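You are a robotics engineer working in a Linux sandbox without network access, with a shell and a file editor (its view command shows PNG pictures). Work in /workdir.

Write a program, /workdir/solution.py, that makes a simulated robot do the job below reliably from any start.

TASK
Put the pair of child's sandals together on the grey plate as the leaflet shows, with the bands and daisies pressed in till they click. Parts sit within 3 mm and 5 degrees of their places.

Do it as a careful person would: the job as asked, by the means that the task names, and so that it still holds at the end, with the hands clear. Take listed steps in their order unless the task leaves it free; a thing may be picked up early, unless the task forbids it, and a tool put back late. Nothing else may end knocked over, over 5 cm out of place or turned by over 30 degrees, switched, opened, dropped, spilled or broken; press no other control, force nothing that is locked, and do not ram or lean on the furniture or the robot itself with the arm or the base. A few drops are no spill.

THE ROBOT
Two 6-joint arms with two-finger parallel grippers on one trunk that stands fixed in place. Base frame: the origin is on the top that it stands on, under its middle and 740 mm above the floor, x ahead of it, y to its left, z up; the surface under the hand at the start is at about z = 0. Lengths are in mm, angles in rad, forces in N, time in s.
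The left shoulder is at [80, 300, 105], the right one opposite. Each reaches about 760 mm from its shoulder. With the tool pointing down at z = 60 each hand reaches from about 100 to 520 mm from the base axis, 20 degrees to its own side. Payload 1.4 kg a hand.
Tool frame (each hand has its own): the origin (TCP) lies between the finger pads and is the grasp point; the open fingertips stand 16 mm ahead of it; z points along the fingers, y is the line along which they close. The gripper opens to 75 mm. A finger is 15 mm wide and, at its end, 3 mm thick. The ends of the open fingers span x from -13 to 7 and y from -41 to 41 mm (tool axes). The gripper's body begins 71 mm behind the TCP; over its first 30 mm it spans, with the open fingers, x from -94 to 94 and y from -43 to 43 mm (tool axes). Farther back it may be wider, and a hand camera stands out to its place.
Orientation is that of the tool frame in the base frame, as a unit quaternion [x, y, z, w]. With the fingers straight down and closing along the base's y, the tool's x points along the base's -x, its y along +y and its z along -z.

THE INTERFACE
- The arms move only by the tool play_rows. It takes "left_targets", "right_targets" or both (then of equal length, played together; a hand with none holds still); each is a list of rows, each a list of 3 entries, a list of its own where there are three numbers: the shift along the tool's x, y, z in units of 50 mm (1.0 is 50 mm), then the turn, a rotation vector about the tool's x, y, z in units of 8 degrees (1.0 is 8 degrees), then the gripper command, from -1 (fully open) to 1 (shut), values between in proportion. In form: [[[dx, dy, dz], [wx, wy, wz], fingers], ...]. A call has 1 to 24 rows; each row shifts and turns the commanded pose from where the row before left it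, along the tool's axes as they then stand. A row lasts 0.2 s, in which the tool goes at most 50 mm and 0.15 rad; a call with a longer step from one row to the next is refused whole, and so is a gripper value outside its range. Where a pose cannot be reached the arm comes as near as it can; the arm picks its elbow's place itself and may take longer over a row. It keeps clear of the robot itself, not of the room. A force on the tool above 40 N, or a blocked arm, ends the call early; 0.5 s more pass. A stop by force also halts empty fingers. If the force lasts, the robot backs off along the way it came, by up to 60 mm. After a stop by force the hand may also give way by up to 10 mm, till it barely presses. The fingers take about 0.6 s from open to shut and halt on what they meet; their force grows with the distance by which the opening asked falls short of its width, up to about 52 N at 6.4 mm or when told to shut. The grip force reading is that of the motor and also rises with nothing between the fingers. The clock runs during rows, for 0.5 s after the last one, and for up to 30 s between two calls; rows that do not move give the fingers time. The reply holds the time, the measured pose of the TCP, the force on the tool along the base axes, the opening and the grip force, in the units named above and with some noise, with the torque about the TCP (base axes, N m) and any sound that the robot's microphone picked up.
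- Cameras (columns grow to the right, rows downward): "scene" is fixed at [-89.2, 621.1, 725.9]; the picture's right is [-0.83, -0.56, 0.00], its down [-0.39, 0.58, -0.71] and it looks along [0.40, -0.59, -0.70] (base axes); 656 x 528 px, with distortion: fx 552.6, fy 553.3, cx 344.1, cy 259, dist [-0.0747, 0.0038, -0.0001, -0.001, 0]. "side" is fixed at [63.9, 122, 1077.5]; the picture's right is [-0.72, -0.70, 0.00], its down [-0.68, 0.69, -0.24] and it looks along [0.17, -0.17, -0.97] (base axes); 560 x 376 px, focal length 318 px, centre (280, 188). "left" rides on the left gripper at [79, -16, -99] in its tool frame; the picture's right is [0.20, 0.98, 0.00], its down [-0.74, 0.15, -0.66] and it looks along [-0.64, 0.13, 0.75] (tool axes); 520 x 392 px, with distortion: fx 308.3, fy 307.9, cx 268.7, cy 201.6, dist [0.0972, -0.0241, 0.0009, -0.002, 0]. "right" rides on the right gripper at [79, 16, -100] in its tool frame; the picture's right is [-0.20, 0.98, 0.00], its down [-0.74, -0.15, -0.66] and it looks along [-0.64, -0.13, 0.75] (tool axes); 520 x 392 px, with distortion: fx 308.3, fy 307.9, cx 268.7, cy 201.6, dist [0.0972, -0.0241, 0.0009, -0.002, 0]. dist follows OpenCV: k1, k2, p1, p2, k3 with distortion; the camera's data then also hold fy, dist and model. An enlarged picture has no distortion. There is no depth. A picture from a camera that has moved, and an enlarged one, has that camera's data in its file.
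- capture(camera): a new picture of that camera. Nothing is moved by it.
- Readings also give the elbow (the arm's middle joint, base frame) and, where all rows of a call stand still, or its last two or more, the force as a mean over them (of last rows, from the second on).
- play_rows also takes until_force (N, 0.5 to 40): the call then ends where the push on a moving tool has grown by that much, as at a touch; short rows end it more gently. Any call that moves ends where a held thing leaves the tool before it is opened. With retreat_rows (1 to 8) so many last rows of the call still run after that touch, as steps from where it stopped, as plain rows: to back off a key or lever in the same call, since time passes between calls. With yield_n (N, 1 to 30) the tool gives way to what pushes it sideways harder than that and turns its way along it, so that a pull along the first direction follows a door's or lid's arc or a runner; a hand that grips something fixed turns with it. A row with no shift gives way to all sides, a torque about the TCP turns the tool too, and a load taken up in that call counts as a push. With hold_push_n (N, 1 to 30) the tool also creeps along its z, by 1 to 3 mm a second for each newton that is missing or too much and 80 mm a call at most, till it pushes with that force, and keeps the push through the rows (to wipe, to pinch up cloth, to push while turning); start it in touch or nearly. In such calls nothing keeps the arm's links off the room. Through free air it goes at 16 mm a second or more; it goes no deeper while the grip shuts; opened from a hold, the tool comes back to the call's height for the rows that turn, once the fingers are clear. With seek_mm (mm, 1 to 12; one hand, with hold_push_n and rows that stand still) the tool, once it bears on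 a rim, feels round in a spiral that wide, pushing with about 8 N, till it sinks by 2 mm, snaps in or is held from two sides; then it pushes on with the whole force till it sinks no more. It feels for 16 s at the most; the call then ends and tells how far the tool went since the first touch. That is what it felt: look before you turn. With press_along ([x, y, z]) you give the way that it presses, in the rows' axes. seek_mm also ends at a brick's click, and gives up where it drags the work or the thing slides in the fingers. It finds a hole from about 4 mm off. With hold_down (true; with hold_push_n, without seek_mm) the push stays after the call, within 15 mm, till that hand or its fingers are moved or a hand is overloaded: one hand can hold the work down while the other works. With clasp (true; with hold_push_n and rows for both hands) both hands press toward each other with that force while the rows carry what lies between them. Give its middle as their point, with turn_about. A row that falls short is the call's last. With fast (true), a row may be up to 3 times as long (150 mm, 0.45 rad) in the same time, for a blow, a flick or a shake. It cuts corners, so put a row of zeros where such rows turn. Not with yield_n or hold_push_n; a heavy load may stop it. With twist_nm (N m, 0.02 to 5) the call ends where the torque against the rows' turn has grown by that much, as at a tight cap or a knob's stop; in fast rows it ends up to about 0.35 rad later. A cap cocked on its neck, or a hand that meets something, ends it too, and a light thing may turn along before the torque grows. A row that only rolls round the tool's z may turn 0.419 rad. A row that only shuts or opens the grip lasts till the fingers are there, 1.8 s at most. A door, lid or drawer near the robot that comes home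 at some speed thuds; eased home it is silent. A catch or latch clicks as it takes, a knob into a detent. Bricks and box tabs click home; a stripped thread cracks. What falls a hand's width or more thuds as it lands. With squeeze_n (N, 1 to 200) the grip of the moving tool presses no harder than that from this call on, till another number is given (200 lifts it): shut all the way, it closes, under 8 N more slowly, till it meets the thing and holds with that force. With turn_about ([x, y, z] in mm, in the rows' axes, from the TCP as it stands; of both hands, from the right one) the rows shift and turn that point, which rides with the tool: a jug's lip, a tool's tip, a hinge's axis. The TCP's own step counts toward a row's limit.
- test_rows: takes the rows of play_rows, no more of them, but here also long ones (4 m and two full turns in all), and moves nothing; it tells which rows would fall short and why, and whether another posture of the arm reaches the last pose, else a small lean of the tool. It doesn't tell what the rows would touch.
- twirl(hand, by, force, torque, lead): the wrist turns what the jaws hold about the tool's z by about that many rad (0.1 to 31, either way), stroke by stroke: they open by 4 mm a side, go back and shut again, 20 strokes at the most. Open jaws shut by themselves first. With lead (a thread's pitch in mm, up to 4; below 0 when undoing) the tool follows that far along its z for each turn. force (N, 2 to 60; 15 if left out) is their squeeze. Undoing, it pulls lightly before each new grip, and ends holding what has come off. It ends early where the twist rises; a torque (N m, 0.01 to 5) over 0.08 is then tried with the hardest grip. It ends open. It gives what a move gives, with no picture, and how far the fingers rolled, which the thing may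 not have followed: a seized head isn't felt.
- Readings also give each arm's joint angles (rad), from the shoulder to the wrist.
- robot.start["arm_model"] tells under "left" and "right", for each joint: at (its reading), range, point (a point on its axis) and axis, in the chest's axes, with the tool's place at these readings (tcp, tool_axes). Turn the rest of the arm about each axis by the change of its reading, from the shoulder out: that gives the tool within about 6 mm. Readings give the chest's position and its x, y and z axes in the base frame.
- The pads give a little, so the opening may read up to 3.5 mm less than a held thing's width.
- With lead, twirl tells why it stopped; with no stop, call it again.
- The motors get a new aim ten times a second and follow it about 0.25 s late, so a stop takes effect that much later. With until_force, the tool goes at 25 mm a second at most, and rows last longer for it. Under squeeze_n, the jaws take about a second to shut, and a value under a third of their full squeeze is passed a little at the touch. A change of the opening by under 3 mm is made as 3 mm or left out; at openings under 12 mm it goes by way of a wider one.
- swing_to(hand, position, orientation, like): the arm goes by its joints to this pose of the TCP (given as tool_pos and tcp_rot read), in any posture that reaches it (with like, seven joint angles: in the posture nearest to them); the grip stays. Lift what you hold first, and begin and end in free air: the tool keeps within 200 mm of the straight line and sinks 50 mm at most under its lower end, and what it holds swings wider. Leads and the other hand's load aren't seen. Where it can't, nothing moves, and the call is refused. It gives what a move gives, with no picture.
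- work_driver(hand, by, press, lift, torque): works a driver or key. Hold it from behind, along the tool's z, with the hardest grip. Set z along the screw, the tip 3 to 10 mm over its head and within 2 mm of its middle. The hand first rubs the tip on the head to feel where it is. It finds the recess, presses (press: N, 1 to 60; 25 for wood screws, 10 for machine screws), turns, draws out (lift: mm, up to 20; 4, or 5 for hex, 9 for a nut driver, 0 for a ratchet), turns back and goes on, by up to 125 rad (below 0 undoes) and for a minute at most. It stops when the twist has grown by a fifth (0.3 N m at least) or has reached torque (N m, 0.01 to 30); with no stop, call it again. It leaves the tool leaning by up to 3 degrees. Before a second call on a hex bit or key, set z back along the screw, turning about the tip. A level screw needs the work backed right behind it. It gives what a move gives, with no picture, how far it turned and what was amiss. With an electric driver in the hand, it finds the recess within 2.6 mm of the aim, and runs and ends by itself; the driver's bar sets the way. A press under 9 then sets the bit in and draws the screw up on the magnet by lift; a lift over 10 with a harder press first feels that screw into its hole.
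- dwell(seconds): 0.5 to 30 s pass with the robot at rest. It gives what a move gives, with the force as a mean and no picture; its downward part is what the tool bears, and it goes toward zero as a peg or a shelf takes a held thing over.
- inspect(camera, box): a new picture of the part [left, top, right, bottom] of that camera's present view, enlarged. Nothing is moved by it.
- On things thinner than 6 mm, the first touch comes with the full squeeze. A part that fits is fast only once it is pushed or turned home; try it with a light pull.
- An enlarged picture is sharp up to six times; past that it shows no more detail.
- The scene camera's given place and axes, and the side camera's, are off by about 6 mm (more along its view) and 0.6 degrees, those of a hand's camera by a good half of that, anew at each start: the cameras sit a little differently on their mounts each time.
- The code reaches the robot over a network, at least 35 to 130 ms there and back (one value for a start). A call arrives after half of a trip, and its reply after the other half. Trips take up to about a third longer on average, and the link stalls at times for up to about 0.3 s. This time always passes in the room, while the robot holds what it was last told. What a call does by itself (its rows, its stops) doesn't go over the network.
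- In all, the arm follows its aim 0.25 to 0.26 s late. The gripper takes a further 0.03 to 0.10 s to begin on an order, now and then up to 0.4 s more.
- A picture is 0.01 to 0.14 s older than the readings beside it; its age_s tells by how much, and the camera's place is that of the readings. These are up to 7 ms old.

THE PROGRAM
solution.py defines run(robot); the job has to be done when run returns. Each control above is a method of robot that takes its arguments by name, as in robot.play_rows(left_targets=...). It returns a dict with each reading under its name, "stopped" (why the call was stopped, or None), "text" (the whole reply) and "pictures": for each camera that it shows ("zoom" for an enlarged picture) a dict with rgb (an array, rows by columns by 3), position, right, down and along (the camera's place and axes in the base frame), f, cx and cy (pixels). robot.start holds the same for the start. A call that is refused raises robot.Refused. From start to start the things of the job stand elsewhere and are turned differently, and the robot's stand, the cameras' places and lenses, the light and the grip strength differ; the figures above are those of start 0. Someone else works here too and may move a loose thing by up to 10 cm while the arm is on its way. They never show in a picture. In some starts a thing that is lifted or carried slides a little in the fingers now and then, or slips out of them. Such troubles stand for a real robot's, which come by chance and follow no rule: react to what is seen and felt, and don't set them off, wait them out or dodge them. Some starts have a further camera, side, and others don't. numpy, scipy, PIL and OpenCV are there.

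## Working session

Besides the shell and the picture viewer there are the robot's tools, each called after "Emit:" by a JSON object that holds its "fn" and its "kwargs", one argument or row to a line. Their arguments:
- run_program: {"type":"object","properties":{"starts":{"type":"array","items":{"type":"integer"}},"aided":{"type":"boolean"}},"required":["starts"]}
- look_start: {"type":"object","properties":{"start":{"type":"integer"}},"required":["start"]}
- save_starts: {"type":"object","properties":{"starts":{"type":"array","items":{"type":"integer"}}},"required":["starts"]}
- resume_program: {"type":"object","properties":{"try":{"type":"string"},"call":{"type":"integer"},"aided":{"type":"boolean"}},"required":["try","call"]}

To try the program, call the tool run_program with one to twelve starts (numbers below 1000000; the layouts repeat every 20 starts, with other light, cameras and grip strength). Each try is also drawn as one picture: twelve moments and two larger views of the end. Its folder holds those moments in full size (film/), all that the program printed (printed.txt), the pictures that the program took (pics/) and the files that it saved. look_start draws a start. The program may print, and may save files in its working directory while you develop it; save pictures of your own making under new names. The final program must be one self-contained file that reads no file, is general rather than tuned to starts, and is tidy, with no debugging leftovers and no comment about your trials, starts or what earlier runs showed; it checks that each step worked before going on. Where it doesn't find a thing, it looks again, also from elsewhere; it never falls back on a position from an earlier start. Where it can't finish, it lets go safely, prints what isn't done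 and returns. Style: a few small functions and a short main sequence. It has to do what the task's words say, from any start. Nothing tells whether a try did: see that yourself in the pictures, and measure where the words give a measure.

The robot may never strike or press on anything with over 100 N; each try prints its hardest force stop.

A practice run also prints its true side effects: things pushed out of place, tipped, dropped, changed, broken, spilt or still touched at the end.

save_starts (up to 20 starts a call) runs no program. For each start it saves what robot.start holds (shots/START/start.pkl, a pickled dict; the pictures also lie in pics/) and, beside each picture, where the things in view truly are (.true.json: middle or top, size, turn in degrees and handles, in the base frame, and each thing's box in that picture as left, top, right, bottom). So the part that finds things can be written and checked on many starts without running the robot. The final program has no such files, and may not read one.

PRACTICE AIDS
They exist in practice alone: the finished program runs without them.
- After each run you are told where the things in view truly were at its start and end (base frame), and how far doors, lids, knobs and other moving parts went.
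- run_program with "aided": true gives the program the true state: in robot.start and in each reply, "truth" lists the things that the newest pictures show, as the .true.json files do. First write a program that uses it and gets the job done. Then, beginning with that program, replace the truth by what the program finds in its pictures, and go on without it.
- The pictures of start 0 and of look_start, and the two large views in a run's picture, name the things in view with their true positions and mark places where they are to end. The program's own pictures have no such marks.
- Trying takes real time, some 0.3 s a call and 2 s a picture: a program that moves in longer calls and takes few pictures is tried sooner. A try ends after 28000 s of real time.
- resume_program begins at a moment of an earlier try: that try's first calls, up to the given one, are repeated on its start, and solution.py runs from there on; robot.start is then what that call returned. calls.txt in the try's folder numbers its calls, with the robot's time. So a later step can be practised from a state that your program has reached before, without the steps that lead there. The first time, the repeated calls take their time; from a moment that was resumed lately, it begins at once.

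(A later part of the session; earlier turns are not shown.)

```bash
cd /workdir; cat src/h_room.py src/i_plan.py
```

```text
# ---------------------------------------------------------------- keeping clear

FINE, COARSE = 1, 5
SWEEP = (560, 560, 480, 330, 260, 170)


@functools.cache
def gripper_skin(side, opening):
    """Points on a gripper: close together on the fingertips, wide apart on the rest."""
    def skin(pieces, spacing):
        faces = [piece[corners] for piece in pieces for corners in ConvexHull(piece).simplices]
        return thin_out(np.vstack([fill(face, spacing) for face in faces]), spacing)

    pieces = gripper_pieces(side, opening)
    tips, rest = skin([pieces[0], pieces[3]], 2.5), skin(pieces[1:3] + pieces[4:], 8)
    return np.vstack([tips, rest[rest[:, 2] > -14]]), rest[rest[:, 2] <= -14]


def gripper_balls(side, T, opening):
    return list(zip([apply(T, points) for points in gripper_skin(side, int(opening + .9))], (FINE, COARSE)))


def arm_balls(arm, angles, opening, load=None):
    """An arm and what it holds as groups of balls: their centres and their radius."""
    tool = arm.base() @ links(arm.side, angles)[-1]
    carried = [(apply(tool @ load.pose.T, some(load.shape.cloud, 400)), COARSE)] if load else []
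    return gripper_balls(arm.side, tool, opening) + [(arm.limbs(angles), LIMB)] + carried


def folded(side, angles):
    """Whether the hand's camera comes too near its own forearm."""
    frames = links(side, angles)
    return length(apply(frames[2], LIMBS[1][1]) - apply(frames[-1], [(88, -16 * SIDE[side], -110)])).min(-1) < 75


class Balls:
    """Groups of balls that stand still."""

    def __init__(self, groups):
        self.trees = [(cKDTree(centres), radius) for centres, radius in groups]

    def hits(self, points, radius):
        hit = np.zeros(points.shape[:-1], bool)
        for tree, own in self.trees:
            reach = radius + own + 2
            near = ((points > tree.mins - reach) & (points < tree.maxes + reach)).all(-1)
            hit[near] |= tree.query(points[near], distance_upper_bound=reach)[0] < reach
        return hit


class Relief:
    """How high things stand over the table, for each square mm."""
    CORNER, SIZE = np.array([-250, -850]), np.array([1100, 1700])

    def __init__(self, bodies):
        clouds = [apply(body.where(), body.shape.cloud) for body in bodies if not body.holder]
        wall = along(np.array([165, -900, 700]), np.array([165, 900, 700]), 1)
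        clouds += [apply(body.pose.T, wall) for body in bodies if body.kind == 'leaflet']
        clouds += [at_height(circle(55, 200) + (x, y), top) for x, y, top in ((0, 0, 900), (60, 300, 140), (60, -300, 140))]
        points, heights = np.vstack(clouds), np.zeros(self.SIZE, np.float32)
        np.maximum.at(heights, self.cells(points), points[:, 2])
        self.widened = {0: cv2.morphologyEx(heights, cv2.MORPH_CLOSE, np.ones((6, 6), np.uint8)[1:, 1:])}

    def cells(self, points):
        return tuple(np.clip(points[..., k] - self.CORNER[k], 0, self.SIZE[k] - 1).astype(int) for k in (0, 1))

    def under(self, points, radius):
        if radius not in self.widened:
            self.widened[radius] = cv2.dilate(self.widened[0], np.ones((2 * radius + 1,) * 2, np.uint8))
        return self.widened[radius][self.cells(points)]

    def hits(self, points, radius):
        return points[..., 2] < self.under(points, radius) + radius - FINE


def clear_of(obstacles, groups, extra=0):
    """For each of many postures, whether its balls touch none of the obstacles."""
    clear = np.ones(len(groups[0][0]), bool)
    for obstacle, (centres, radius) in itertools.product(obstacles, groups):
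        clear[clear] = ~obstacle.hits(centres[clear], radius + extra).any(-1)
    return clear


def free_way(arm, start, end, obstacles, opening, load):
    """Joint angles that lead from start to end, with the more room to spare the farther they are from both; or None."""
    def free(steps):
        away = np.minimum(length((steps - start) * SWEEP), length((steps - end) * SWEEP))
        clear = (away < 50) | ~folded(arm.side, steps) & (arm.slack(steps) > .03)
        for beyond, extra in ((110, 9), (60, 4), (15, 0)):
            i = np.flatnonzero(clear & (away > beyond))
            clear[i], away[i] = clear_of(obstacles, arm_balls(arm, steps[i], opening, load), extra), 0
        return clear

    random, ends = np.random.default_rng(0), np.array([start, end])
    raised = np.vstack([ends + by * np.array([0, -1, .5, 0, 0, 0]) for by in (.1, .2, .45)])
    stops = np.vstack([raised, inverse(arm.side, links(arm.side, ends)[-1] @ shift(z=-30)), REST,
                       np.tile(raised, (4, 1)) + random.normal(0, .15, (24, 6)), raised.mean(0) + random.normal(0, .4, (40, 6))])
    stops = stops[arm.slack(stops) > .03]
    stops, checked = np.vstack([ends, stops[free(stops)]]), set()
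    costs = length((stops[:, None] - stops) * SWEEP) + 60
    for _ in range(250):
        way, towards = [0], dijkstra(costs, indices=1, return_predecessors=True)[1]
        while way[-1] > 1 or len(way) == 1:
            way.append(towards[way[-1]])
        if way[-1] < 0:
            return None
        for a, b in zip(way, way[1:]):
            steps = np.linspace(stops[a], stops[b], int(costs[a, b] / 12))
            if (a, b) not in checked and not (free(steps[::4]).all() and free(steps).all()):
                costs[a, b] = costs[b, a] = np.inf
                break
            checked.add((a, b))
        else:
            return list(stops[way[1:]])
    return None


def vantage(arm, now, points, obstacles, screens, distances, other_eyes=()):
    """Free joint angles, the best first, from which a hand's camera sees the points past the screens, unlike other eyes."""
    random, n, middle = np.random.default_rng(0), 4000, points.mean(0)
    distance, tilt = random.uniform(*distances, n), np.arccos(random.uniform(.3, 1, n))
    cameras = (shift(*middle) @ turn('z', random.uniform(0, 2 * np.pi, n)) @ turn('y', np.pi - tilt)
               @ turn('z', random.uniform(0, 2 * np.pi, n)) @ shift(z=-distance) @ turn('x', random.uniform(-.35, 0, n)))
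    angles = arm.angles(cameras @ inv(arm.mount.T))
    keep = np.flatnonzero((arm.slack(angles) > .08) & ~folded(arm.side, angles))[:600]
    cameras, angles, eyes = cameras[keep], angles[keep], cameras[keep, :3, 3]
    u, v, depth = np.moveaxis(apply(inv(cameras), points), -1, 0)
    seen = (abs(u) < .75 * depth) & (v > -.58 * depth) & (v < .25 * depth) & ((v < -.12 * depth) | (abs(u) < .2 * depth))
    lines = points[:, None] + unit(eyes[:, None] - points)[:, :, None] * np.arange(12, 170, 6.)[:, None]
    for screen in screens:
        seen &= ~screen.hits(lines, 0).any(-1)
    limbs = arm.limbs(angles)[:, None] - eyes[:, None, None]
    rays = unit(points - eyes[:, None])[:, :, None]
    seen &= ((length(np.cross(limbs, rays)) > LIMB) | ((limbs * rays).sum(-1) < 0)).all(-1)
    grazing = 2.5 * ramp(unit(eyes - middle)[:, 2], .65, .3)
    alike = sum(ramp(unit(eyes - middle) @ unit(eye - middle), .4, 1) for eye in other_eyes)
    cost = 3 * (1 - seen.mean(1)) + 1.5 * alike + grazing + length(eyes - middle) / 300 + .05 * length(angles - now)
    for room, i in itertools.product((22, 13), np.argsort(cost)):
        if seen[i].mean() > .3 and clear_of(obstacles, arm_balls(arm, angles[i:i + 1], 75), room)[0]:
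            yield angles[i]


# ---------------------------------------------------------------- choosing how to hold a part

TIP, STAND_OFF = 16, 35
SYMMETRY = {'daisy': 6, **dict.fromkeys(BANDS, 2), **dict.fromkeys(SOLES, 1)}
ENTRY = {'tread': 8, 'cork': 19, 'footbed': 5, 'daisy': DAISY_PEG, **dict.fromkeys(BANDS, PEG_LENGTH)}
UP = np.array([0, 0, 1.])


def grips(kind, side):
    """Where fingers may close on a part: place, closing axis, approach, depth in the hand, width, cost, fit for pressing."""
    if kind in SOLES:
        closing, lowest = (-.1 * SIDE[side], 1, 0), {'tread': .7, 'cork': 3, 'footbed': -1}[kind]
        for x, rise in itertools.product((-34, -46), (0, 1.5, 3)):
            yield (x, SIDE[side] * (6.6 + .1 * x), lowest + rise), closing, -UP, TIP, 55.7, .4 * rise - .005 * x, True
    elif kind == 'daisy':
        for k, depth in itertools.product(range(6), (11, 13)):
            closing = turn('z', k * np.pi / 6)[:3, 0]
            yield UP * DAISY_THICKNESS / 2, closing, -UP, depth, 22.9 + 1.9 * (k % 2), k % 2 + .15 * (depth - 11), True
    else:
        line, normals = arch(kind, side, 13)
        across = np.cross((line[-1] - line[0]), UP)
        for place, normal in zip(line[1:-1], normals[1:-1]):
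            for depth in (7, 11):
                yield place, across, -normal, depth, BAND_WIDTH, .06 * depth + .03 * abs(place[1]), abs(place[1]) < 12
            for depth, skew in itertools.product((11, 14), (0, -.2, .2)):
                yield place, normal + (skew, 0, 0), (1, 0, 0), depth, BAND_WALL, .05 * depth + 5 * abs(skew), False


def in_the_way(points, width, opening):
    """Whether points, given in the tool's frame, lie where the fingers come in or close."""
    x, y, z = np.moveaxis(points, -1, 0)
    front, back, thick = [np.interp(z, FINGER[::-1, 0], FINGER[::-1, k]) for k in (1, 2, 4)]
    beside = (abs(y) > max(width / 2 + 1.8, 6.5)) & (abs(y) < opening / 2 + thick + 2.5)
    return ((beside & (z < TIP + 1.5) & (x < front + 1.5) & (x > back - 1.5)) | (z < -55)).any(-1)


class Grasps:
    """All ways to hold a part: the tool's poses in the part's frame, with the opening to come with."""

    def __init__(self, body):
        leans = np.arange(-24, 25, 8) if body.kind in SOLES else np.arange(-180, 180, 15)
        turns = (turn('y', leans * DEGREE)[:, None] @ turn('z', np.array([0, np.pi]))).reshape(-1, 4, 4)
        found = []
        for place, closing, approach, depth, width, cost, presses in grips(body.kind, body.side):
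            y = unit(np.array(closing, float))
            x = unit(np.cross(y, approach))
            poses = frame(np.c_[x, y, np.cross(x, y)], place) @ turns @ shift(z=-depth)
            opening = np.clip(width + 15, 21, 75)
            for T, points in zip(poses, apply(inv(poses), some(body.shape.cloud, 500))):
                if body.kind not in BANDS or not in_the_way(points, width, opening):
                    stand_off = max(STAND_OFF, TIP + 12 - points[abs(points[:, 0] + 5) < 22, 2].min())
                    found.append((T, T @ shift(z=-stand_off), width, opening, cost, presses, place))
        self.poses, self.before, self.widths, self.openings, self.costs, self.presses, self.places = map(np.array, zip(*found))


def difficulty(arm, relief, poses, openings, rise, steepest, reserve=.06, before=None):
    """What speaks against tool poses, from which the tool also has to draw back and to rise; infinite if much."""
    ways = [arm.angles(T) for T in (poses, poses @ shift(z=-STAND_OFF) if before is None else before, shift(z=rise) @ poses)]
    spare, tilt = np.min([arm.slack(angles) for angles in ways], 0), np.arccos(np.clip(-poses[:, 2, 2], -1, 1))
    costs = np.full(len(poses), np.inf)
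    for opening in np.unique(openings):
        i = np.flatnonzero((spare > reserve) & (tilt < steepest * DEGREE) & (openings == opening) & ~folded(arm.side, ways[0]))
        for angles in ways[:2]:
            i = i[clear_of([relief], arm_balls(arm, angles[i], opening))]
        tips = gripper_balls(arm.side, poses[i], opening)[0][0]
        narrow = sum((tips[..., 2] < relief.under(tips, radius)).any(-1) for radius in (3, 5))
        costs[i] = (tilt[i] / (.7 * steepest * DEGREE)) ** 2 + .04 / spare[i] + .5 * narrow
    return costs


class Planner:
    """Finds the grasps by which one part gets from where it is into its place."""

    def __init__(self, rig, body, goal, relief):
        self.arms, self.body, self.relief, self.grasps = rig.arms, body, relief, Grasps(body)
        self.goals = goal @ turn('z', np.arange(SYMMETRY[body.kind]) * 2 * np.pi / SYMMETRY[body.kind])
        usable = np.flatnonzero(self.grasps.presses)
        self.fitting = {side: np.full(len(self.grasps.poses), np.inf) for side in SIDE}
        for side in SIDE:
            self.fitting[side][usable] = self.fit_costs(side, self.grasps.poses[usable], usable).min(0)

    def fit_costs(self, side, poses, i, raised=2, steepest=46, reserve=.08):
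        """For each of the part's equal places, what speaks against setting it in with these grasps."""
        limits = self.grasps.openings[i] - 5, ENTRY[self.body.kind] + 25, steepest, reserve
        return np.array([difficulty(self.arms[side], self.relief, shift(z=raised) @ goal @ poses, *limits)
                         for goal in self.goals]) + self.grasps.costs[i]

    def pick_costs(self, side, T):
        grasps = self.grasps
        return difficulty(self.arms[side], self.relief, T @ grasps.poses, grasps.openings, 30, 85, before=T @ grasps.before) + grasps.costs

    def nearest_goal(self, side, held, i):
        """Which of the equal places suits a part that is held so, or None."""
        costs = self.fit_costs(side, held[None], [i], 4, 58, .03)[:, 0]
        return int(costs.argmin()) if self.grasps.presses[i] and np.isfinite(costs.min()) else None

    def meeting(self, giver, held, i, j):
        """A pose of the part in free air at which the other hand can take it with grasp j, or None."""
        random, n = np.random.default_rng(0), 2500
        poses = frame(Rotation.random(n, random_state=0).as_matrix(), random.uniform((220, -100, 120), (400, 100, 230), (n, 3)))
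        giving, taking = self.arms[giver], self.arms[other(giver)]
        ways = [(arm, arm.angles(poses @ G), self.grasps.openings[k]) for arm, G, k in (
            (giving, held, i), (giving, held @ shift(z=-STAND_OFF), i), (taking, self.grasps.poses[j], j), (taking, self.grasps.before[j], j))]
        spare = np.min([arm.slack(angles) for arm, angles, _ in ways], 0)
        for k in np.argsort(poses[:, 2, 3] / 600 - np.minimum(spare, .35))[:12]:
            balls = [arm_balls(arm, angles[k:k + 1], opening) for arm, angles, opening in ways]
            if (spare[k] > .1 and not any(folded(arm.side, angles[k]) for arm, angles, _ in ways)
                    and all(clear_of([self.relief], groups, 12)[0] for groups in balls)
                    and clear_of([Balls((centres[0], radius) for centres, radius in balls[0])], balls[2])[0]):
                return poses[k]
        return None

    def takeovers(self, giver, held, i, costs, tries):
        """The grasps of the other hand, the cheapest first, that leave room for the giving one, each with a meeting."""
        grasps, giving = self.grasps, Balls(gripper_balls(giver, held, self.grasps.openings[i]))
        facing = grasps.poses[:, :3, 2] @ held[:3, 2]
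        apart = (facing < .5) & ((length(grasps.places - grasps.places[i]) > 16) | (self.body.kind == 'daisy'))
        order = np.flatnonzero(apart & np.isfinite(costs))
        for j in order[np.argsort(costs[order])][:tries]:
            if clear_of([giving], gripper_balls(other(giver), between(grasps.before[j], grasps.poses[j], 4), grasps.openings[j]), 1).all():
                meeting = self.meeting(giver, held, i, j)
                if meeting is not None:
                    yield j, meeting

    def handover(self, giver, held, i, twice=True):
        """The other hand's grasp and the meeting, on the way to a grasp that sets the part in; or None."""
        taker = other(giver)
        for step in self.takeovers(giver, held, i, self.fitting[taker], 40):
            return step
        away = np.random.default_rng(0).random(len(self.grasps.costs)) + self.grasps.presses * (self.body.kind in BANDS)
        for j, meeting in itertools.islice(self.takeovers(giver, held, i, away, 200 * twice), 12):
            if self.handover(taker, self.grasps.poses[j], j, False):
                return j, meeting
        return None

    def pick(self, shunned=()):
        """The hand and the grasp to pick the part up with."""
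        costs = {side: self.pick_costs(side, self.body.pose.T) for side in SIDE}
        for side, i in shunned:
            costs[side] += 2 * (length(self.grasps.poses[:, :3, 3] - self.grasps.poses[i, :3, 3]) < 6)
        picks = sorted((cost + min(self.fitting[side][i], 4 + 4 * (self.body.kind in SOLES)), side, i)
                       for side in SIDE for i, cost in enumerate(costs[side]) if np.isfinite(cost))
        for twice, (_, side, i) in itertools.product((False, True), picks[:80]):
            if (np.isfinite(self.fitting[side][i]) or self.body.kind in SOLES
                    or self.handover(side, self.grasps.poses[i], i, twice)):
                return side, i
        raise Trouble('no grasp reaches it')

    def resting_place(self, side, held, i, lying):
        """A level pose on an even spot at which to put the part down, if possible so that it can then be set in."""
        random, n = np.random.default_rng(0), 6000
        poses = shift(*random.uniform((150, -330), (430, 330), (n, 2)).T) @ turn('z', random.uniform(0, 2 * np.pi, n)) @ lying
        points = apply(poses, some(self.body.shape.cloud, 150))
        ground = self.relief.under(points, 5)
        poses[:, 2, 3] += (ground - points[..., 2]).max(1)
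        uneven = ground.max(1) - ground.mean(1) + 2 * np.maximum(ground.max(1) - 17, 0)
        order = np.argsort(uneven + 99 * (self.arms[side].slack(self.arms[side].angles(poses @ held)) < .06))[:400]
        costs = difficulty(self.arms[side], self.relief, shift(z=2) @ poses[order] @ held, self.grasps.openings[[i] * 400], 40, 85)
        poses = poses[order[np.isfinite(costs)]]
        for T in poses[:150]:
            if any(np.isfinite(self.pick_costs(hand, shift(z=1) @ T) + self.fitting[hand]).any() for hand in SIDE):
                return T
        if not len(poses):
            raise Trouble('there is no room to put it down')
        return poses[0]
```

```bash
cd /workdir; cat src/a_kin.py src/b_shapes.py
```

```text
"""Puts the pair of child's sandals together on the plate, in the order of the leaflet."""
import functools
import itertools

import cv2
import numpy as np
from scipy.ndimage import gaussian_filter1d
from scipy.sparse.csgraph import dijkstra
from scipy.spatial import ConvexHull, cKDTree
from scipy.spatial.transform import Rotation

# ---------------------------------------------------------------- poses (4 x 4 matrices, mm and rad)

SIDE = {'left': 1, 'right': -1}
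DEGREE = np.pi / 180


def frame(rotation=np.eye(3), position=(0, 0, 0)):
    rotation, position = np.asarray(rotation), np.asarray(position)
    T = np.zeros(np.broadcast_shapes(rotation.shape[:-2], position.shape[:-1]) + (4, 4))
    T[..., :3, :3], T[..., :3, 3], T[..., 3, 3] = rotation, position, 1
    return T


def shift(x=0., y=0., z=0.):
    return frame(position=np.stack(np.broadcast_arrays(x, y, z), -1))


def turn(axis, angle):
    i, j = {'x': (1, 2), 'y': (2, 0), 'z': (0, 1)}[axis]
    T = np.zeros(np.shape(angle) + (4, 4)) + np.eye(4)
    T[..., i, i] = T[..., j, j] = np.cos(angle)
    T[..., j, i] = np.sin(angle)
    T[..., i, j] = -T[..., j, i]
    return T


def inv(T):
    R = np.swapaxes(T[..., :3, :3], -1, -2)
    return frame(R, -(R @ T[..., :3, 3:])[..., 0])


def nudge(v):
    return frame(Rotation.from_rotvec(np.array(v[3:], float)).as_matrix(), v[:3])


def six(T):
    """The shift and the rotation vector of a pose."""
    return np.r_[T[:3, 3], Rotation.from_matrix(T[:3, :3]).as_rotvec()]


def apply(T, points):
    points = np.asarray(points, float)
    return points @ np.swapaxes(T[..., :3, :3], -1, -2) + (T[..., None, :3, 3] if T.ndim > 2 else T[:3, 3])


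def length(v):
    return np.linalg.norm(v, axis=-1)


def unit(v):
    return v / (length(v)[..., None] + 1e-12)


def twists(T):
    """How shifts and turns along a frame's own axes move things in the base frame."""
    R = T[:3, :3]
    return np.block([[R, np.cross(T[:3, 3], R.T).T], [np.zeros((3, 3)), R]])


# ---------------------------------------------------------------- the arms' kinematics

LIMITS = np.array([[-2.583, 3.019], [-1.535, 2.059], [0.40, 3.054], [-1.535, 1.535], [0.035, 3.106], [-2.059, 2.059]])
UPPER_ARM, FOREARM, WRIST = 264.05, (245., 60.), 74.
FLANGE = shift(166.3, 0, -44) @ turn('y', np.pi / 2)
LIMB, LIMBS = 42, ((1, [(0, 0, 140), (0, 0, 200), (0, 0, 264)]), (2, [(x, 0, 60) for x in (50, 100, 150, 200, 245)]),
                   (3, [(40, 0, 30), (74, 0, 10), (74, 0, 55)]))
MASSES = ((1, (0, 0, 132), 1.), (2, (122, 0, 50), .8), (3, (50, 0, 0), .4), (4, (0, 0, 0), .35), (5, (70, 0, -10), .6))


def links(side, q):
    """The frames of the six joints and of the tool."""
    s, q = SIDE[side], np.moveaxis(q, -1, 0)
    steps = [shift(60, 300 * s, 105) @ turn('z', -s * q[0]), shift(20) @ turn('y', q[1]),
             shift(z=UPPER_ARM) @ turn('y', q[2] - np.pi / 2), shift(FOREARM[0], 0, FOREARM[1]) @ turn('y', q[3]),
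             shift(WRIST) @ turn('z', s * (q[4] - np.pi / 2)), turn('x', -s * q[5]), FLANGE]
    return list(itertools.accumulate(steps, np.matmul))


def inverse(side, T):
    """The joint angles for tool poses; not a number where a pose is too far away."""
    s, F = SIDE[side], T @ inv(FLANGE)
    x, y, z = np.moveaxis(F[..., :3, 3] - (60, 300 * s, 105), -1, 0)
    azimuth = np.arctan2(y, x)
    R = turn('z', -azimuth) @ F
    pitch, yaw = np.arctan2(-R[..., 2, 0], R[..., 0, 0]), np.arcsin(np.clip(R[..., 1, 0], -1, 1))
    pitch = np.where(pitch < -np.pi / 2, pitch + 2 * np.pi, pitch)
    roll = np.arctan2(-R[..., 1, 2], R[..., 1, 1])
    out, up, fore = np.hypot(x, y) - 20 - WRIST * np.cos(pitch), z + WRIST * np.sin(pitch), np.hypot(*FOREARM)
    c = (out ** 2 + up ** 2 - UPPER_ARM ** 2 - fore ** 2) / (2 * UPPER_ARM * fore)
    bend = np.arccos(np.where(abs(c) <= 1, c, np.nan))
    shoulder = np.arctan2(out, up) - np.arctan2(fore * np.sin(bend), UPPER_ARM + fore * c)
    elbow = bend + np.arctan2(FOREARM[1], FOREARM[0])
    return np.stack([-s * azimuth, shoulder, elbow, pitch - shoulder - elbow + np.pi / 2,
                     s * yaw + np.pi / 2, -s * roll], -1)


def slack(q):
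    """How far the nearest joint is from its end."""
    return np.nan_to_num(np.minimum(q - LIMITS[:, 0], LIMITS[:, 1] - q).min(-1), nan=-1.)


def joint_twists(side, q):
    s = SIDE[side]
    axes = zip(links(side, q), (2, 1, 1, 1, 2, 0), (-s, 1, 1, 1, s, -s))
    return np.array([sign * np.r_[np.cross(T[:3, 3], T[:3, i]), T[:3, i]] for T, i, sign in axes]).T


def weight_torques(side, q):
    frames, J = links(side, q), joint_twists(side, q)
    torques = np.zeros(6)
    for k, centre, mass in MASSES:
        rise = J[2] + np.cross(J[3:].T, apply(frames[k], centre))[:, 2]
        torques[:k + 1] -= 0.00981 * mass * rise[:k + 1]
    return torques


# ---------------------------------------------------------------- the shapes of the things (left sandal; x to the toe)

OUTLINE = np.array([
    (104.9, 6.8), (100.4, 15.3), (96, 19.9), (87.8, 26.2), (78.6, 31.4), (70.7, 34.9), (61.4, 37.3), (50.4, 39),
    (35.6, 40.4), (27, 39.9), (14.1, 38.2), (4.1, 36.4), (-7.7, 33.3), (-15.8, 32.3), (-25.7, 32), (-43.7, 30.2),
    (-51.7, 29.5), (-65.6, 29.5), (-76.6, 29.9), (-82.5, 28.8), (-93.5, 25.2), (-98.8, 21.1), (-101.8, 17.8),
    (-104.8, 10.9), (-104.9, -7.9), (-102, -15.6), (-96.2, -21.6), (-89, -25.2), (-77.7, -27.9), (-67.6, -27.8),
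    (-58.6, -27.4), (-27.7, -24.1), (-16.7, -23.7), (-8.8, -24.9), (9, -31.5), (23, -36.4), (33.9, -39.4),
    (42.1, -40.1), (54.2, -40.1), (62.2, -39.8), (70.3, -38.5), (77.4, -36.4), (88.4, -31.4), (95.2, -26.9),
    (101.2, -20.9), (104.9, -13.6)])
HOLES = np.array([(-71.1, 1.35), (52.55, -.8), (-6.1, 27.4), (-6.2, -19.1), (33.8, 33.9), (33.55, -32.8),
                  (68.6, 27.6), (76.3, -31.7)])
PINS = np.array([(-103, 23.6), (-103, -21.8), (93.5, 28.2), (97, -30.8)])
THICKNESS = {'tread': 6.1, 'cork': 14., 'footbed': 5.}
PLATE_TOP, SOLE_OFFSET, RAIL_TOP = 8., 49.1, 16.
ARCHES = {'instep': (2, 28.58, 19.4, 26.4), 'middle': (4, 34.04, 8.8, 22.), 'toe': (6, 29.85, 5.6, 16.1)}
COLOURS = {'instep': 'teal', 'middle': 'yellow', 'toe': 'pink', 'daisy': 'pale'}
BAND_WIDTH, BAND_WALL, PEG_LENGTH, SOCKET_TOP = 16., 3.15, 12., 29.5
PETAL, DAISY_THICKNESS, DAISY_PEG = (7.2, 5.2), 6., 6.
FINGER = np.array([(16, 5, -4.5, 1.3, 1.3), (14.5, 6.6, -6.5, 2.1, 2.1), (-4.5, 7.6, -25, 4.95, 7.7),
                   (-30, 8.6, -53, 11.5, 17), (-46, 9.3, -98, 16, 24), (-66, 10, -99, 20, 25)])


def circle(radius, n=16):
    angles = np.arange(n) * 2 * np.pi / n
    return radius * np.c_[np.cos(angles), np.sin(angles)]


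def rectangle(x0, x1, y0, y1):
    return np.array([(x1, y1), (x0, y1), (x0, y0), (x1, y0)], float)


def at_height(outline, z):
    return np.c_[outline, np.full(len(outline), z)]


def prism(outline, bottom, top):
    return np.array([at_height(outline, bottom), at_height(outline, top)])


def spindle(centre, profile):
    return np.array([at_height(circle(radius, 12) + centre, z) for radius, z in profile])


def along(start, end, spacing):
    n = int(np.ceil(length(end - start) / spacing))
    return start + (np.arange(n)[:, None] + .5) / n * (end - start)


def fill(polygon, spacing):
    """Points that cover a flat polygon and its border."""
    border = np.vstack([polygon] + [along(a, b, spacing) for a, b in zip(polygon, np.roll(polygon, -1, 0))])
    first = unit(polygon[1] - polygon[0])
    axes = np.array([first, unit(np.cross(first, np.cross(polygon, np.roll(polygon, -1, 0)).sum(0)))])
    flat = ((polygon - polygon[0]) @ axes.T).astype(np.float32)
    grid = itertools.product(*[np.arange(a + spacing / 2, b, spacing) for a, b in zip(flat.min(0), flat.max(0))])
    inner = [p for p in grid if cv2.pointPolygonTest(flat, p, False) > 0]
    return np.vstack([border, polygon[0] + np.reshape(inner, (-1, 2)) @ axes])


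def thin_out(points, spacing):
    return points[np.unique(np.round(points / spacing), axis=0, return_index=True)[1]]


def painted_rim(outline, z, spacing):
    """Edge points of a figure on a level face: place, direction, outward, two faces' normals, way to a twin edge."""
    points, up = at_height(outline, z), np.array([0, 0, 1.])
    sense = np.sign(cv2.contourArea(outline.astype(np.float32), oriented=True))
    return np.array([(p, unit(b - a), sense * np.cross(unit(b - a), up), up, up * 0, up * 0)
                     for a, b in zip(points, np.roll(points, -1, 0)) for p in along(a, b, spacing)])


def slab_rim(outline, thickness, spacing):
    """The upper and the lower edge of a slab, which can be mistaken for each other."""
    upper, lower = painted_rim(outline, thickness, spacing), painted_rim(outline, 0, spacing)
    upper[:, 5, 2], lower[:, 5, 2], lower[:, 3] = -thickness, thickness, lower[:, 2]
    return np.vstack([upper, lower])


class Shape:
    """A solid made of stacks of rings, with the rims and holes that a camera can find on it and the marks that have to fit."""

    def __init__(self, pieces, spacing, rims=(), holes=(), marks=()):
        self.faces, self.spacing, self.rims, self.holes = [], spacing, list(rims), np.reshape(holes, (-1, 4))
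        self.marks = np.array(marks)
        for rings in pieces:
            faces = [rings[0][::-1], rings[-1]]
            faces += [np.array([a[i - 1], a[i], b[i], b[i - 1]]) for a, b in zip(rings, rings[1:]) for i in range(len(a))]
            volume = sum(face[0] @ np.cross(face, np.roll(face, -1, 0)).sum(0) for face in faces)
            self.faces += [face if volume > 0 else face[::-1] for face in faces]
        self.normals = unit(np.array([np.cross(face, np.roll(face, -1, 0)).sum(0) for face in self.faces]))
        self.corners = np.vstack(self.faces)
        self.ends = np.cumsum([len(face) for face in self.faces])
        self.cloud = thin_out(np.vstack([fill(face, spacing) for face in self.faces]), spacing * .7)
        self.centre = self.cloud.mean(0)
        self.radius = length(self.corners - self.centre).max()

    def edges(self):
        seen, points = {}, []
        for face, normal in zip(self.faces, self.normals):
            for a, b in zip(face, np.roll(face, -1, 0)):
                other = seen.get((tuple(b), tuple(a)))
                seen[tuple(a), tuple(b)] = normal
                if other is not None and other @ normal < .9999:
                    points += [(p, unit(b - a), unit(normal + other), normal, other, p * 0)
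                               for p in along(a, b, self.spacing)]
        return np.array(points)


def sole_shape(kind, side):
    outline, holes, top = OUTLINE * (1, SIDE[side]), HOLES * (1, SIDE[side]), THICKNESS[kind]
    slab = prism(outline, 0, top)
    if kind == 'tread':
        posts = [spindle(hole, [(4, top), (4, 22), (2, 25)]) for hole in holes[:2]]
        return Shape([slab] + posts, 4, [('white', slab_rim(outline, top, 4))], marks=at_height(PINS * (1, SIDE[side]), 0))
    radii = [4.15] * 2 + [2. if kind == 'cork' else 2.7] * 6
    rims = [('bright', slab_rim(outline, top, 4))] if kind == 'footbed' else []
    return Shape([slab], 4, rims, np.c_[at_height(holes, top), radii], at_height(holes[:2], 0))


def peg_places(kind, side):
    """The two pegs of a band in the frame of the sole."""
    first = ARCHES[kind][0]
    return HOLES[first:first + 2] * (1, SIDE[side])


def arch(kind, side, n=25):
    """The middle line of a band's arch and the outward normals along it."""
    _, across, middle, rise = ARCHES[kind]
    span = np.diff(peg_places(kind, side), axis=0)[0]
    angles = np.linspace(-1, 1, n) * np.arccos((2 - middle) / rise)
    y, z = across * np.sin(angles), middle + rise * np.cos(angles)
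    normals = unit(np.c_[0 * y, np.sin(angles) / across, np.cos(angles) / rise])
    return np.c_[y * span[0] / span[1], y, z], normals


def band_shape(kind, side):
    line, normals = arch(kind, side)
    section = rectangle(-1, 1, -1, 1) * (BAND_WIDTH / 2, BAND_WALL / 2)
    pegs = peg_places(kind, side) - peg_places(kind, side).mean(0)
    pieces = [np.array([[p + (u, 0, 0) + v * normal for u, v in section] for p, normal in zip(line, normals)])]
    pieces += [prism(rectangle(-8, 8, -3.7, 3.7) + peg, 0, 2.5) for peg in pegs]
    if kind == 'toe':
        pieces.append(prism(rectangle(-5.9, 5.9, -5.9, 5.9), line[:, 2].max(), SOCKET_TOP))
    leather = Shape(pieces, 2)
    pieces += [spindle(peg, [(.6, -PEG_LENGTH), (2, 3.5 - PEG_LENGTH), (2, 0)]) for peg in pegs]
    shape = Shape(pieces, 2, [(COLOURS[kind], leather.edges())], [(0, 0, SOCKET_TOP, 2)] * (kind == 'toe'), at_height(pegs, -PEG_LENGTH))
    shape.coloured = leather
    return shape


def daisy_shape():
    angles = np.linspace(-1.28, 1.28, 8)[:-1]
    petal = np.c_[PETAL[0] + PETAL[1] * np.cos(angles), PETAL[1] * np.sin(angles)]
    outline = np.vstack([petal @ turn('z', (k + .5) * np.pi / 3)[:2, :2].T for k in range(6)])
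    flower = prism(outline, 0, DAISY_THICKNESS)
    eye = spindle((0, 0), [(4.5, DAISY_THICKNESS), (4, DAISY_THICKNESS + 1.5)])
    petals, rim = Shape([flower], 2), Shape([eye], 1.5).edges()
    rims = [('white', slab_rim(outline, DAISY_THICKNESS, 2)), ('pale', petals.edges()), ('eye', rim)]
    shape = Shape([flower, eye, spindle((0, 0), [(.8, -DAISY_PEG), (2, -3.5), (2, 0)])], 2, rims, marks=[(0, 0, -DAISY_PEG)])
    shape.coloured = petals
    return shape


def plate_shape():
    slab = prism(rectangle(-117.2, 117.2, -99.1, 99.1), -PLATE_TOP, 0)
    prints = np.vstack([painted_rim((OUTLINE + (0, SOLE_OFFSET)) * (1, s), 0, 4) for s in (1, -1)])
    pins = [spindle((pin + (0, SOLE_OFFSET)) * (1, s), [(3.7, 0), (3.5, 4), (1, 8)]) for pin in PINS for s in (1, -1)]
    shape = Shape([slab] + pins, 4, [('dark', prints), ('grey', Shape([slab], 6).edges())])
    return shape


def board_shape(side):
    """A parts board with its rails and holders, in the frame of the cork platform that lies on it."""
    blocks = [(-108, 192, -154, 156, 8), (120, 133, -56, -43, 21)]
    blocks += [(169, 188, y0, y1, 22) for y0, y1 in ((80, 138), (-30, 41), (-144, -66))]
    blocks += [(x, x + 9, y - half, y + half, RAIL_TOP) for y in (-100, 0, 100) for x, half in ((-74, 16), (41, 25))]
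    return Shape([prism(rectangle(*block[:4]) * (1, SIDE[side]), -RAIL_TOP, block[4] - RAIL_TOP) for block in blocks], 4)


def leaflet_shape():
    sheet = apply(turn('y', -60 * DEGREE), prism(rectangle(0, 297, -210, 210), -2, 0))
    shape = Shape([sheet], 4)
    shape.rims = [('pale', shape.edges()[::3])]
    return shape


def finger_rings(sign, opening=0.):
    """A finger as sections across the tool's z."""
    return np.array([at_height(np.array([(front, thin), (back, thick), (back, 0), (front, 0)]) * (1, sign), z)
                     for z, front, back, thin, thick in FINGER]) + (0, sign * opening * .507, 0)


def finger_shape(sign):
    shape = Shape([finger_rings(sign)[:3]], 1)
    edges = shape.edges()
    shape.rims = [('dark', edges[edges[:, 0, 2] > -3])]
    return shape


def gripper_pieces(side, opening):
    """The corners of the convex pieces of a gripper: the fingers, their guide, the motor and the camera."""
    def box(*ranges):
        return np.array(list(itertools.product(*ranges)), float)

    y = -16 * SIDE[side]
    fingers = [np.vstack(finger_rings(sign, opening)[part]) for sign in (1, -1) for part in ([0, 1, 2], [2, 3], [3, 4, 5])]
    return fingers + [box((-100, 11), (-43, 43), (-63, -92)), box((-100, -8), (-37, 37), (-92, -185)),
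                      box((-10, 90), (y - 14, y + 14), (-112, -145)), box((68, 108), (y - 18, y + 18), (-90, -130))]


def make_shapes():
    shapes = {'plate': plate_shape(), 'leaflet': leaflet_shape(), 1: finger_shape(1), -1: finger_shape(-1)}
    for side in SIDE:
        shapes.update({(kind, side): sole_shape(kind, side) for kind in THICKNESS})
        shapes.update({(kind, side): band_shape(kind, side) for kind in ARCHES})
        shapes.update({('daisy', side): daisy_shape(), ('board', side): board_shape(side)})
    return shapes
```

```bash
cd /workdir; cat src/c_vision.py
```

```text
# ---------------------------------------------------------------- estimates

class Offsets:
    """Six estimated numbers that are expected to be near a given value."""

    def __init__(self, spread, expected=0.):
        self.spread, self.expected = np.ones(6) * spread, np.ones(6) * expected
        self.value = self.expected.copy()

    def error(self):
        return self.value - self.expected

    def step(self, change):
        self.value = self.value + change


class Pose:
    """An estimated pose that is expected to stay near where it was set."""

    def __init__(self, T, spread):
        self.set(T, spread)

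    def set(self, T, spread):
        self.T, self.expected, self.spread = T, T, np.array(spread, float)

    def error(self):
        return six(inv(self.expected) @ self.T)

    def step(self, change):
        self.T = self.T @ nudge(change)


def spread(mm, degrees):
    return np.r_[np.ones(3) * mm, np.ones(3) * degrees * DEGREE]


FREE, LEVEL = spread(50, 40), spread((50, 50, .2), (.1, .1, 40))
PLAY = (.002, .001, .001, .002, .003, .003)


class Arm:
    """What the pictures have shown of how an arm truly stands for its readings."""

    def __init__(self, side, mount):
        self.side, self.given_mount, self.foot = side, mount, shift(60, 300 * SIDE[side])
        self.stand = Pose(self.foot @ nudge((0, 0, 0, .003 * SIDE[side], -.012, 0)), (9, 3, 1.5, .003, .004, 1e-6))
        self.offsets = Offsets((.008, .008, .01, .03, .028, .04), (-.005, .002, .005, 0, 0, 0))
        self.sag = Offsets((1e-6, .001, .002, .008, .008, 1e-6), (0, .0005, .001, .007, .017, 0))
        self.mount = Pose(mount, (2.5, 2.5, 5, .006, .006, .005))

    def unknowns(self):
        return [self.stand, self.offsets, self.sag, self.mount]

    def bend(self, q):
        return self.offsets.value + self.sag.value * weight_torques(self.side, q)

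    def base(self):
        return self.stand.T @ inv(self.foot)

    def angles(self, T):
        return inverse(self.side, inv(self.base()) @ T)

    def limbs(self, angles):
        """The centres of balls that hold the arm up to the wrist."""
        frames = links(self.side, angles)
        return np.concatenate([apply(self.base() @ frames[k], centres) for k, centres in LIMBS], -2)

    def slack(self, angles):
        return slack(angles - self.offsets.value)


class Posture:
    """An arm at one moment."""

    def __init__(self, arm, q, opening, before=None):
        self.arm, self.q, self.opening = arm, q, opening
        self.load, self.joints = weight_torques(arm.side, q), joint_twists(arm.side, q)
        self.play = Offsets(PLAY, before.play.value * np.exp(-length(q - before.q) / .5) if before else 0.)

    def angles(self):
        return self.q + self.arm.offsets.value + self.arm.sag.value * self.load + self.play.value

    def tool(self):
        return self.arm.base() @ links(self.arm.side, self.angles())[-1]

    def effects(self):
        return [(self.play, self.joints), (self.arm.offsets, self.joints), (self.arm.sag, self.joints * self.load),
                (self.arm.stand, twists(self.arm.stand.T))]


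class Body:
    """A thing and its pose: in the base frame, or in the frame of the tool that holds it."""

    def __init__(self, kind, side, shape, T, sure=FREE):
        self.kind, self.side, self.shape, self.pose = kind, side, shape, Pose(T, sure)
        self.holder, self.grasp, self.local = None, None, np.eye(4)

    def origin(self, postures=None):
        return postures[self.holder].tool() @ self.pose.T if self.holder else self.pose.T

    def where(self, postures=None):
        """Maps the shape into the base frame; it may be squashed, or lie on a body whose pose it shares."""
        return self.origin(postures) @ self.local

    def effects(self, postures):
        carried = postures[self.holder].effects() if self.holder else []
        return [(self.pose, twists(self.origin(postures)))] + carried


# ---------------------------------------------------------------- pictures

def camera_pose(picture):
    axes = np.c_[picture['right'], picture['down'], picture['along']]
    return frame(Rotation.from_matrix(axes).as_matrix(), picture['position'])


def sample(image, uv):
    uv = uv.astype(np.float32)
    flat = uv.reshape(-1, uv.shape[-2], 2)
    values = cv2.remap(image, flat[..., 0], flat[..., 1], cv2.INTER_LINEAR, borderMode=cv2.BORDER_CONSTANT)
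    return values.reshape(uv.shape[:-1] + image.shape[2:])


def disc(radius):
    return cv2.getStructuringElement(cv2.MORPH_ELLIPSE, (2 * int(np.ceil(radius)) + 1,) * 2)


def grow(mask, pixels):
    return cv2.dilate(mask, disc(pixels))


def ramp(value, low, high):
    return np.clip((value - low) / (high - low), 0, 1)


def colour_map(rgb, name):
    """A picture in which things of the named colour stand out."""
    r, g, b = np.moveaxis(np.log(rgb + 10), -1, 0)
    maps = {'white': lambda: 2 * b, 'bright': lambda: r + g, 'dark': lambda: -r - g,
            'pale': lambda: ramp(-np.hypot(r - g, g - b - .02), -.24, -.06) * ramp(g, 4.3, 4.7),
            'grey': lambda: ramp(r + b - 2 * g, -.3, -.05),
            'teal': lambda: ramp(b - r, .2, .7),
            'yellow': lambda: ramp(g - b - 1.5 * abs(r - g - .12), .3, .8),
            'eye': lambda: ramp(g - b - 1.5 * abs(r - g - .12), .1, .7),
            'pink': lambda: ramp(r - g + 1.2 * (b - g), .15, .7)}
    return maps[name]().astype(np.float32)


class View:
    """A picture of a hand's camera, freed of distortion, with the postures of the arms at that time."""

    def __init__(self, picture, side, postures, balance=1.):
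        self.side, self.postures, self.arm = side, postures, postures[side].arm
        self.focal = np.array([picture['f'], picture.get('fy', picture['f'])])
        self.centre = np.array([picture['cx'], picture['cy']]) - .5
        self.rgb = picture['rgb'].astype(np.float32) * np.float32(balance)
        self.size = self.rgb.shape[1::-1]
        self.blind = np.zeros(self.rgb.shape[:2], np.uint8)
        if 'dist' in picture:
            K = np.c_[np.r_[np.diag(self.focal), [[0, 0]]], np.r_[self.centre, 1]]
            maps = cv2.initUndistortRectifyMap(K, np.array(picture['dist'], float), None, K, self.size, cv2.CV_32FC1)
            self.rgb = cv2.remap(self.rgb, *maps, cv2.INTER_CUBIC, borderMode=cv2.BORDER_REPLICATE).clip(0)
            self.blind = cv2.remap(self.blind, *maps, cv2.INTER_NEAREST, borderValue=1)
        self.blind[[0, -1]] = self.blind[:, [0, -1]] = 1
        self.maps = {}

    def camera(self):
        return self.postures[self.side].tool() @ self.arm.mount.T

    def effects(self):
        return self.postures[self.side].effects() + [(self.arm.mount, twists(self.camera()))]

    def relative(self, body):
        return inv(self.camera()) @ body.where(self.postures)

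    def pixels(self, points):
        """The pixels of points given in the camera's frame."""
        return points[..., :2] / np.maximum(points[..., 2:], 10) * self.focal + self.centre

    def project(self, points):
        return self.pixels(apply(inv(self.camera()), points))

    def rays(self, uv):
        local = np.concatenate([(uv - self.centre) / self.focal, np.ones(uv.shape[:-1] + (1,))], -1)
        return unit(local) @ self.camera()[:3, :3].T

    def on_level(self, uv, z):
        eye, rays = self.camera()[:3, 3], self.rays(uv)
        return eye + rays * ((z - eye[2]) / np.minimum(rays[..., 2], -1e-3))[..., None]

    def map(self, name):
        if name not in self.maps:
            level = colour_map(cv2.GaussianBlur(self.rgb, (0, 0), .7), name)
            if name in ('teal', 'yellow', 'pink'):
                level = cv2.morphologyEx(level, cv2.MORPH_CLOSE, disc(self.focal[0] / 220))
            self.maps[name] = level
        return self.maps[name]

    def draw(self, shape, T, mask=None):
        """The mask of a shape whose pose in the camera's frame is T."""
        mask = np.zeros_like(self.blind) if mask is None else mask
        points = apply(T, shape.corners)
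        corners = np.round(self.pixels(points) * 16).astype(np.int32)
        facing = ((shape.normals @ T[:3, :3].T) * points[shape.ends - 1]).sum(1) < 0
        for i in np.flatnonzero(facing):
            cv2.fillPoly(mask, [corners[shape.ends[i] - len(shape.faces[i]):shape.ends[i]]], 1, shift=4)
        return mask

    def grippers(self):
        mask = np.zeros_like(self.blind)
        for posture in self.postures.values():
            T = inv(self.camera()) @ posture.tool()
            pieces = gripper_pieces(posture.arm.side, posture.opening)[:7 if posture.arm is self.arm else None]
            balls = [centre + at_height(circle(LIMB - 8), 0) for centre in apply(inv(self.camera()), posture.arm.limbs(posture.q))]
            for points in [apply(T, piece) for piece in pieces] + balls:
                if points[:, 2].min() > 20:
                    cv2.fillConvexPoly(mask, cv2.convexHull(np.round(self.pixels(points)).astype(np.int32)), 1)
        return mask

    def clear(self, covers=(), margin=1.5):
        """The pixels that neither a gripper nor one of the covering bodies hides."""
        mask = self.grippers()
        for body in covers:
            if self.sees(body):
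                self.draw(body.shape, self.relative(body), mask)
        return 1 - (grow(mask, margin * self.focal[0] / 140) | grow(self.blind, 3))

    def sees(self, body):
        centre = apply(self.relative(body), body.shape.centre)
        reach = 1.5 * body.shape.radius * self.focal[0] / max(centre[2], 10)
        return centre[2] > 20 and (abs(self.pixels(centre) - np.divide(self.size, 2)) < np.divide(self.size, 2) + reach).all()


# ---------------------------------------------------------------- measuring and fitting

class Sighting:
    """Points of a body, each with a line in a picture on which it was seen to lie."""

    def __init__(self, view, body, found, expected, tolerance):
        self.view, self.body, self.expected, self.tolerance = view, body, expected, tolerance
        self.points, self.uv, self.normals, self.weights = [np.concatenate(part) for part in zip(*found)]

    def misses(self):
        uv = self.view.pixels(apply(self.view.relative(self.body), self.points))
        return ((uv - self.uv) * self.normals).sum(1)

    def agreement(self):
        return self.weights[abs(self.misses()) < 1.5 * self.tolerance].sum()

    def equations(self, lenience):
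        """The normal equations for a twist of the body; a blur that swells its outline evenly is let pass."""
        C, tolerance = self.view.camera(), self.tolerance * lenience
        world = apply(self.body.where(self.view.postures), self.points)
        local = apply(inv(C), world)
        misses = ((self.view.pixels(local) - self.uv) * self.normals).sum(1)
        slope = self.normals * self.view.focal / local[:, 2:]
        slope = np.c_[slope, -(slope * local[:, :2]).sum(1) / local[:, 2]] @ C[:3, :3].T
        J = np.c_[slope, np.cross(world, slope)]
        weights = self.weights / (1 + (misses / tolerance) ** 2) ** 2 / tolerance ** 2
        swell = weights * (self.weights == 1)
        pull = J.T @ swell / (swell.sum() + (2 / self.tolerance) ** 2)
        return J.T @ (J * weights[:, None]) - np.outer(pull, J.T @ swell), J.T @ (misses * weights) - pull * (misses @ swell)


NOTHING = (np.zeros((0, 3)), np.zeros((0, 2)), np.zeros((0, 2)), np.zeros(0))


def find_rim(view, shape, T, colour, rim, clear, reach):
    """Looks across each visible edge for the step out of the body's colour."""
    points = apply(T, rim[:, 0])
    tangent, outward, first, second, twin = np.moveaxis(rim[:, 1:] @ T[:3, :3].T, 1, 0)
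    front = [(normal * points).sum(1) < 0 for normal in (first, second)]
    uv = view.pixels(points)
    normals = unit(view.pixels(points + .1 * tangent) - uv)[:, ::-1] * (1, -1)
    normals *= np.sign((normals * (view.pixels(points + .1 * outward) - uv)).sum(1))[:, None]
    keep = (front[0] != front[1]) & (points[:, 2] > 20) & (sample(clear, uv) > 0)
    apart = abs((normals * (view.pixels(points + twin) - uv)).sum(1)) * ((outward * points).sum(1) < 0)
    keep &= (apart < reach / 3) | (apart > 2.4 * reach)
    if colour == 'eye':
        keep &= T[:3, 2] @ unit(T[:3, 3]) < -.3
    elif rim[:, 4].any():
        keep &= sample(view.draw(getattr(shape, 'coloured', shape), T), uv + 2 * normals) == 0
    if not keep.any():
        return NOTHING, 0
    uv, normals = uv[keep], normals[keep]
    steps = np.arange(-reach - 3, reach + 3.1, .5)
    lines = uv[:, None] + steps[:, None] * normals[:, None]
    level = sample(view.map(colour), lines)
    change = length(gaussian_filter1d(sample(view.rgb, lines), 1.5, axis=1, order=1))
    score = np.clip(np.roll(level, 4, 1) - np.roll(level, -4, 1), 0, .7) * (sample(clear, lines) > 0)
    score *= (change >= np.roll(change, 1, 1)) & (change >= np.roll(change, -1, 1)) & (abs(steps) <= reach)
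    best = (score * change ** .5 / (1 + (steps / reach) ** 2)).argmax(1)
    i = np.arange(len(uv))
    before, peak, after = [change[i, (best + k) % len(steps)] for k in (-1, 0, 1)]
    offset = steps[best] + .25 * np.clip((after - before) / np.maximum(2 * peak - before - after, 1e-6), -1, 1)
    good = score[i, best] > .12
    return (rim[keep, 0][good], (uv + offset[:, None] * normals)[good], normals[good], np.ones(good.sum())), len(uv)


def find_holes(view, shape, T, clear, reach):
    """Finds the middle of each visible hole from its dark disc and then from its rim."""
    found, expected = [NOTHING], 0
    rays, radii = at_height(circle(1, 24), 0), np.arange(-1.6, 1.61, .1)
    for *place, radius in shape.holes:
        local = apply(T, place)
        if T[:3, 2] @ unit(local) > -.25 or not sample(clear, view.pixels(apply(T, place + radius * rays))).all():
            continue
        expected += 16
        middle, wide = np.array(place), min(reach * local[2] / view.focal[0], 12)
        grid = np.arange(-wide - 2 * radius, wide + 2 * radius, .5)
        patch = middle + np.stack(np.broadcast_arrays(grid[None], grid[:, None], 0), -1)
        dark = sample(view.map('dark'), view.pixels(apply(T, patch)))
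        blob = cv2.GaussianBlur(dark, (0, 0), 1.2 * radius) - cv2.GaussianBlur(dark, (0, 0), 3 * radius)
        middle = patch.reshape(-1, 3)[(blob * (length(patch - middle) <= wide + .5)).argmax()]
        for _ in range(3):
            lines = middle + rays[:, None] * (radius + radii)[:, None]
            light = sample(view.rgb, view.pixels(apply(T, lines))).mean(-1)
            rise = gaussian_filter1d(light, 2, axis=1, order=1)
            weights = np.maximum(rise - .6 * rise.max(1, keepdims=True), 0) + 1e-9
            offsets = weights @ radii / weights.sum(1)
            move = 2 * offsets @ rays / len(rays)
            middle = middle + move
        round_enough = (offsets - rays @ move).std() < .3 and abs(offsets.mean()) < .6
        if round_enough and np.median(light[:, 0] / light[:, -1].clip(1)) < .85:
            found.append((np.array([place] * 2), view.pixels(apply(T, [middle] * 2)), np.eye(2), np.full(2, 8.)))
    return found, expected


def measure(view, body, clear, reach):
    """Looks for a body's holes and edges within so many mm of where they are expected."""
    T = view.relative(body)
    reach = max(reach * view.focal[0] / max(apply(T, body.shape.centre)[2], 60), 2.5)
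    found, expected = find_holes(view, body.shape, T, clear, reach)
    for colour, rim in body.shape.rims:
        edges, count = find_rim(view, body.shape, T, colour, rim, clear, reach)
        found.append(edges)
        expected += count
    return Sighting(view, body, found, expected, reach / 3)


def solve(sightings, unknowns, lenience=1., rounds=2):
    """Changes the unknowns so that the bodies' points fall where they were seen."""
    index = {id(unknown): slice(6 * i, 6 * i + 6) for i, unknown in enumerate(unknowns)}
    stiffness = np.concatenate([unknown.spread for unknown in unknowns]) ** -2
    for _ in range(rounds):
        H, g = np.diag(stiffness), stiffness * np.concatenate([unknown.error() for unknown in unknowns])
        for sighting in sightings:
            effect = np.zeros((6, len(g)))
            for sign, effects in ((1, sighting.body.effects(sighting.view.postures)), (-1, sighting.view.effects())):
                for unknown, twist in effects:
                    if id(unknown) in index:
                        effect[:, index[id(unknown)]] += sign * twist
            curvature, gradient = sighting.equations(lenience)
            H += effect.T @ curvature @ effect
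            g += effect.T @ gradient
        for unknown, change in zip(unknowns, np.linalg.solve(H, -g).reshape(-1, 6)):
            unknown.step(change)


def plays(views):
    return list({id(p.play): p.play for view in views for p in view.postures.values()}.values())


def track(watched, unknowns, reaches):
    """Measures bodies in the clear parts of pictures and fits in turn, each time nearer to the expected edges."""
    sightings = []
    for reach in reaches:
        sightings = [measure(view, body, clear, reach) for view, body, clear in watched]
        solve(sightings, unknowns)
    return sightings


def support(sightings, body):
    """The share of a body's expected edges that were found in place, and their number."""
    own = [s for s in sightings if s.body is body]
    agreeing = sum(s.agreement() for s in own)
    return agreeing / max(sum(s.expected for s in own), 1), agreeing
```

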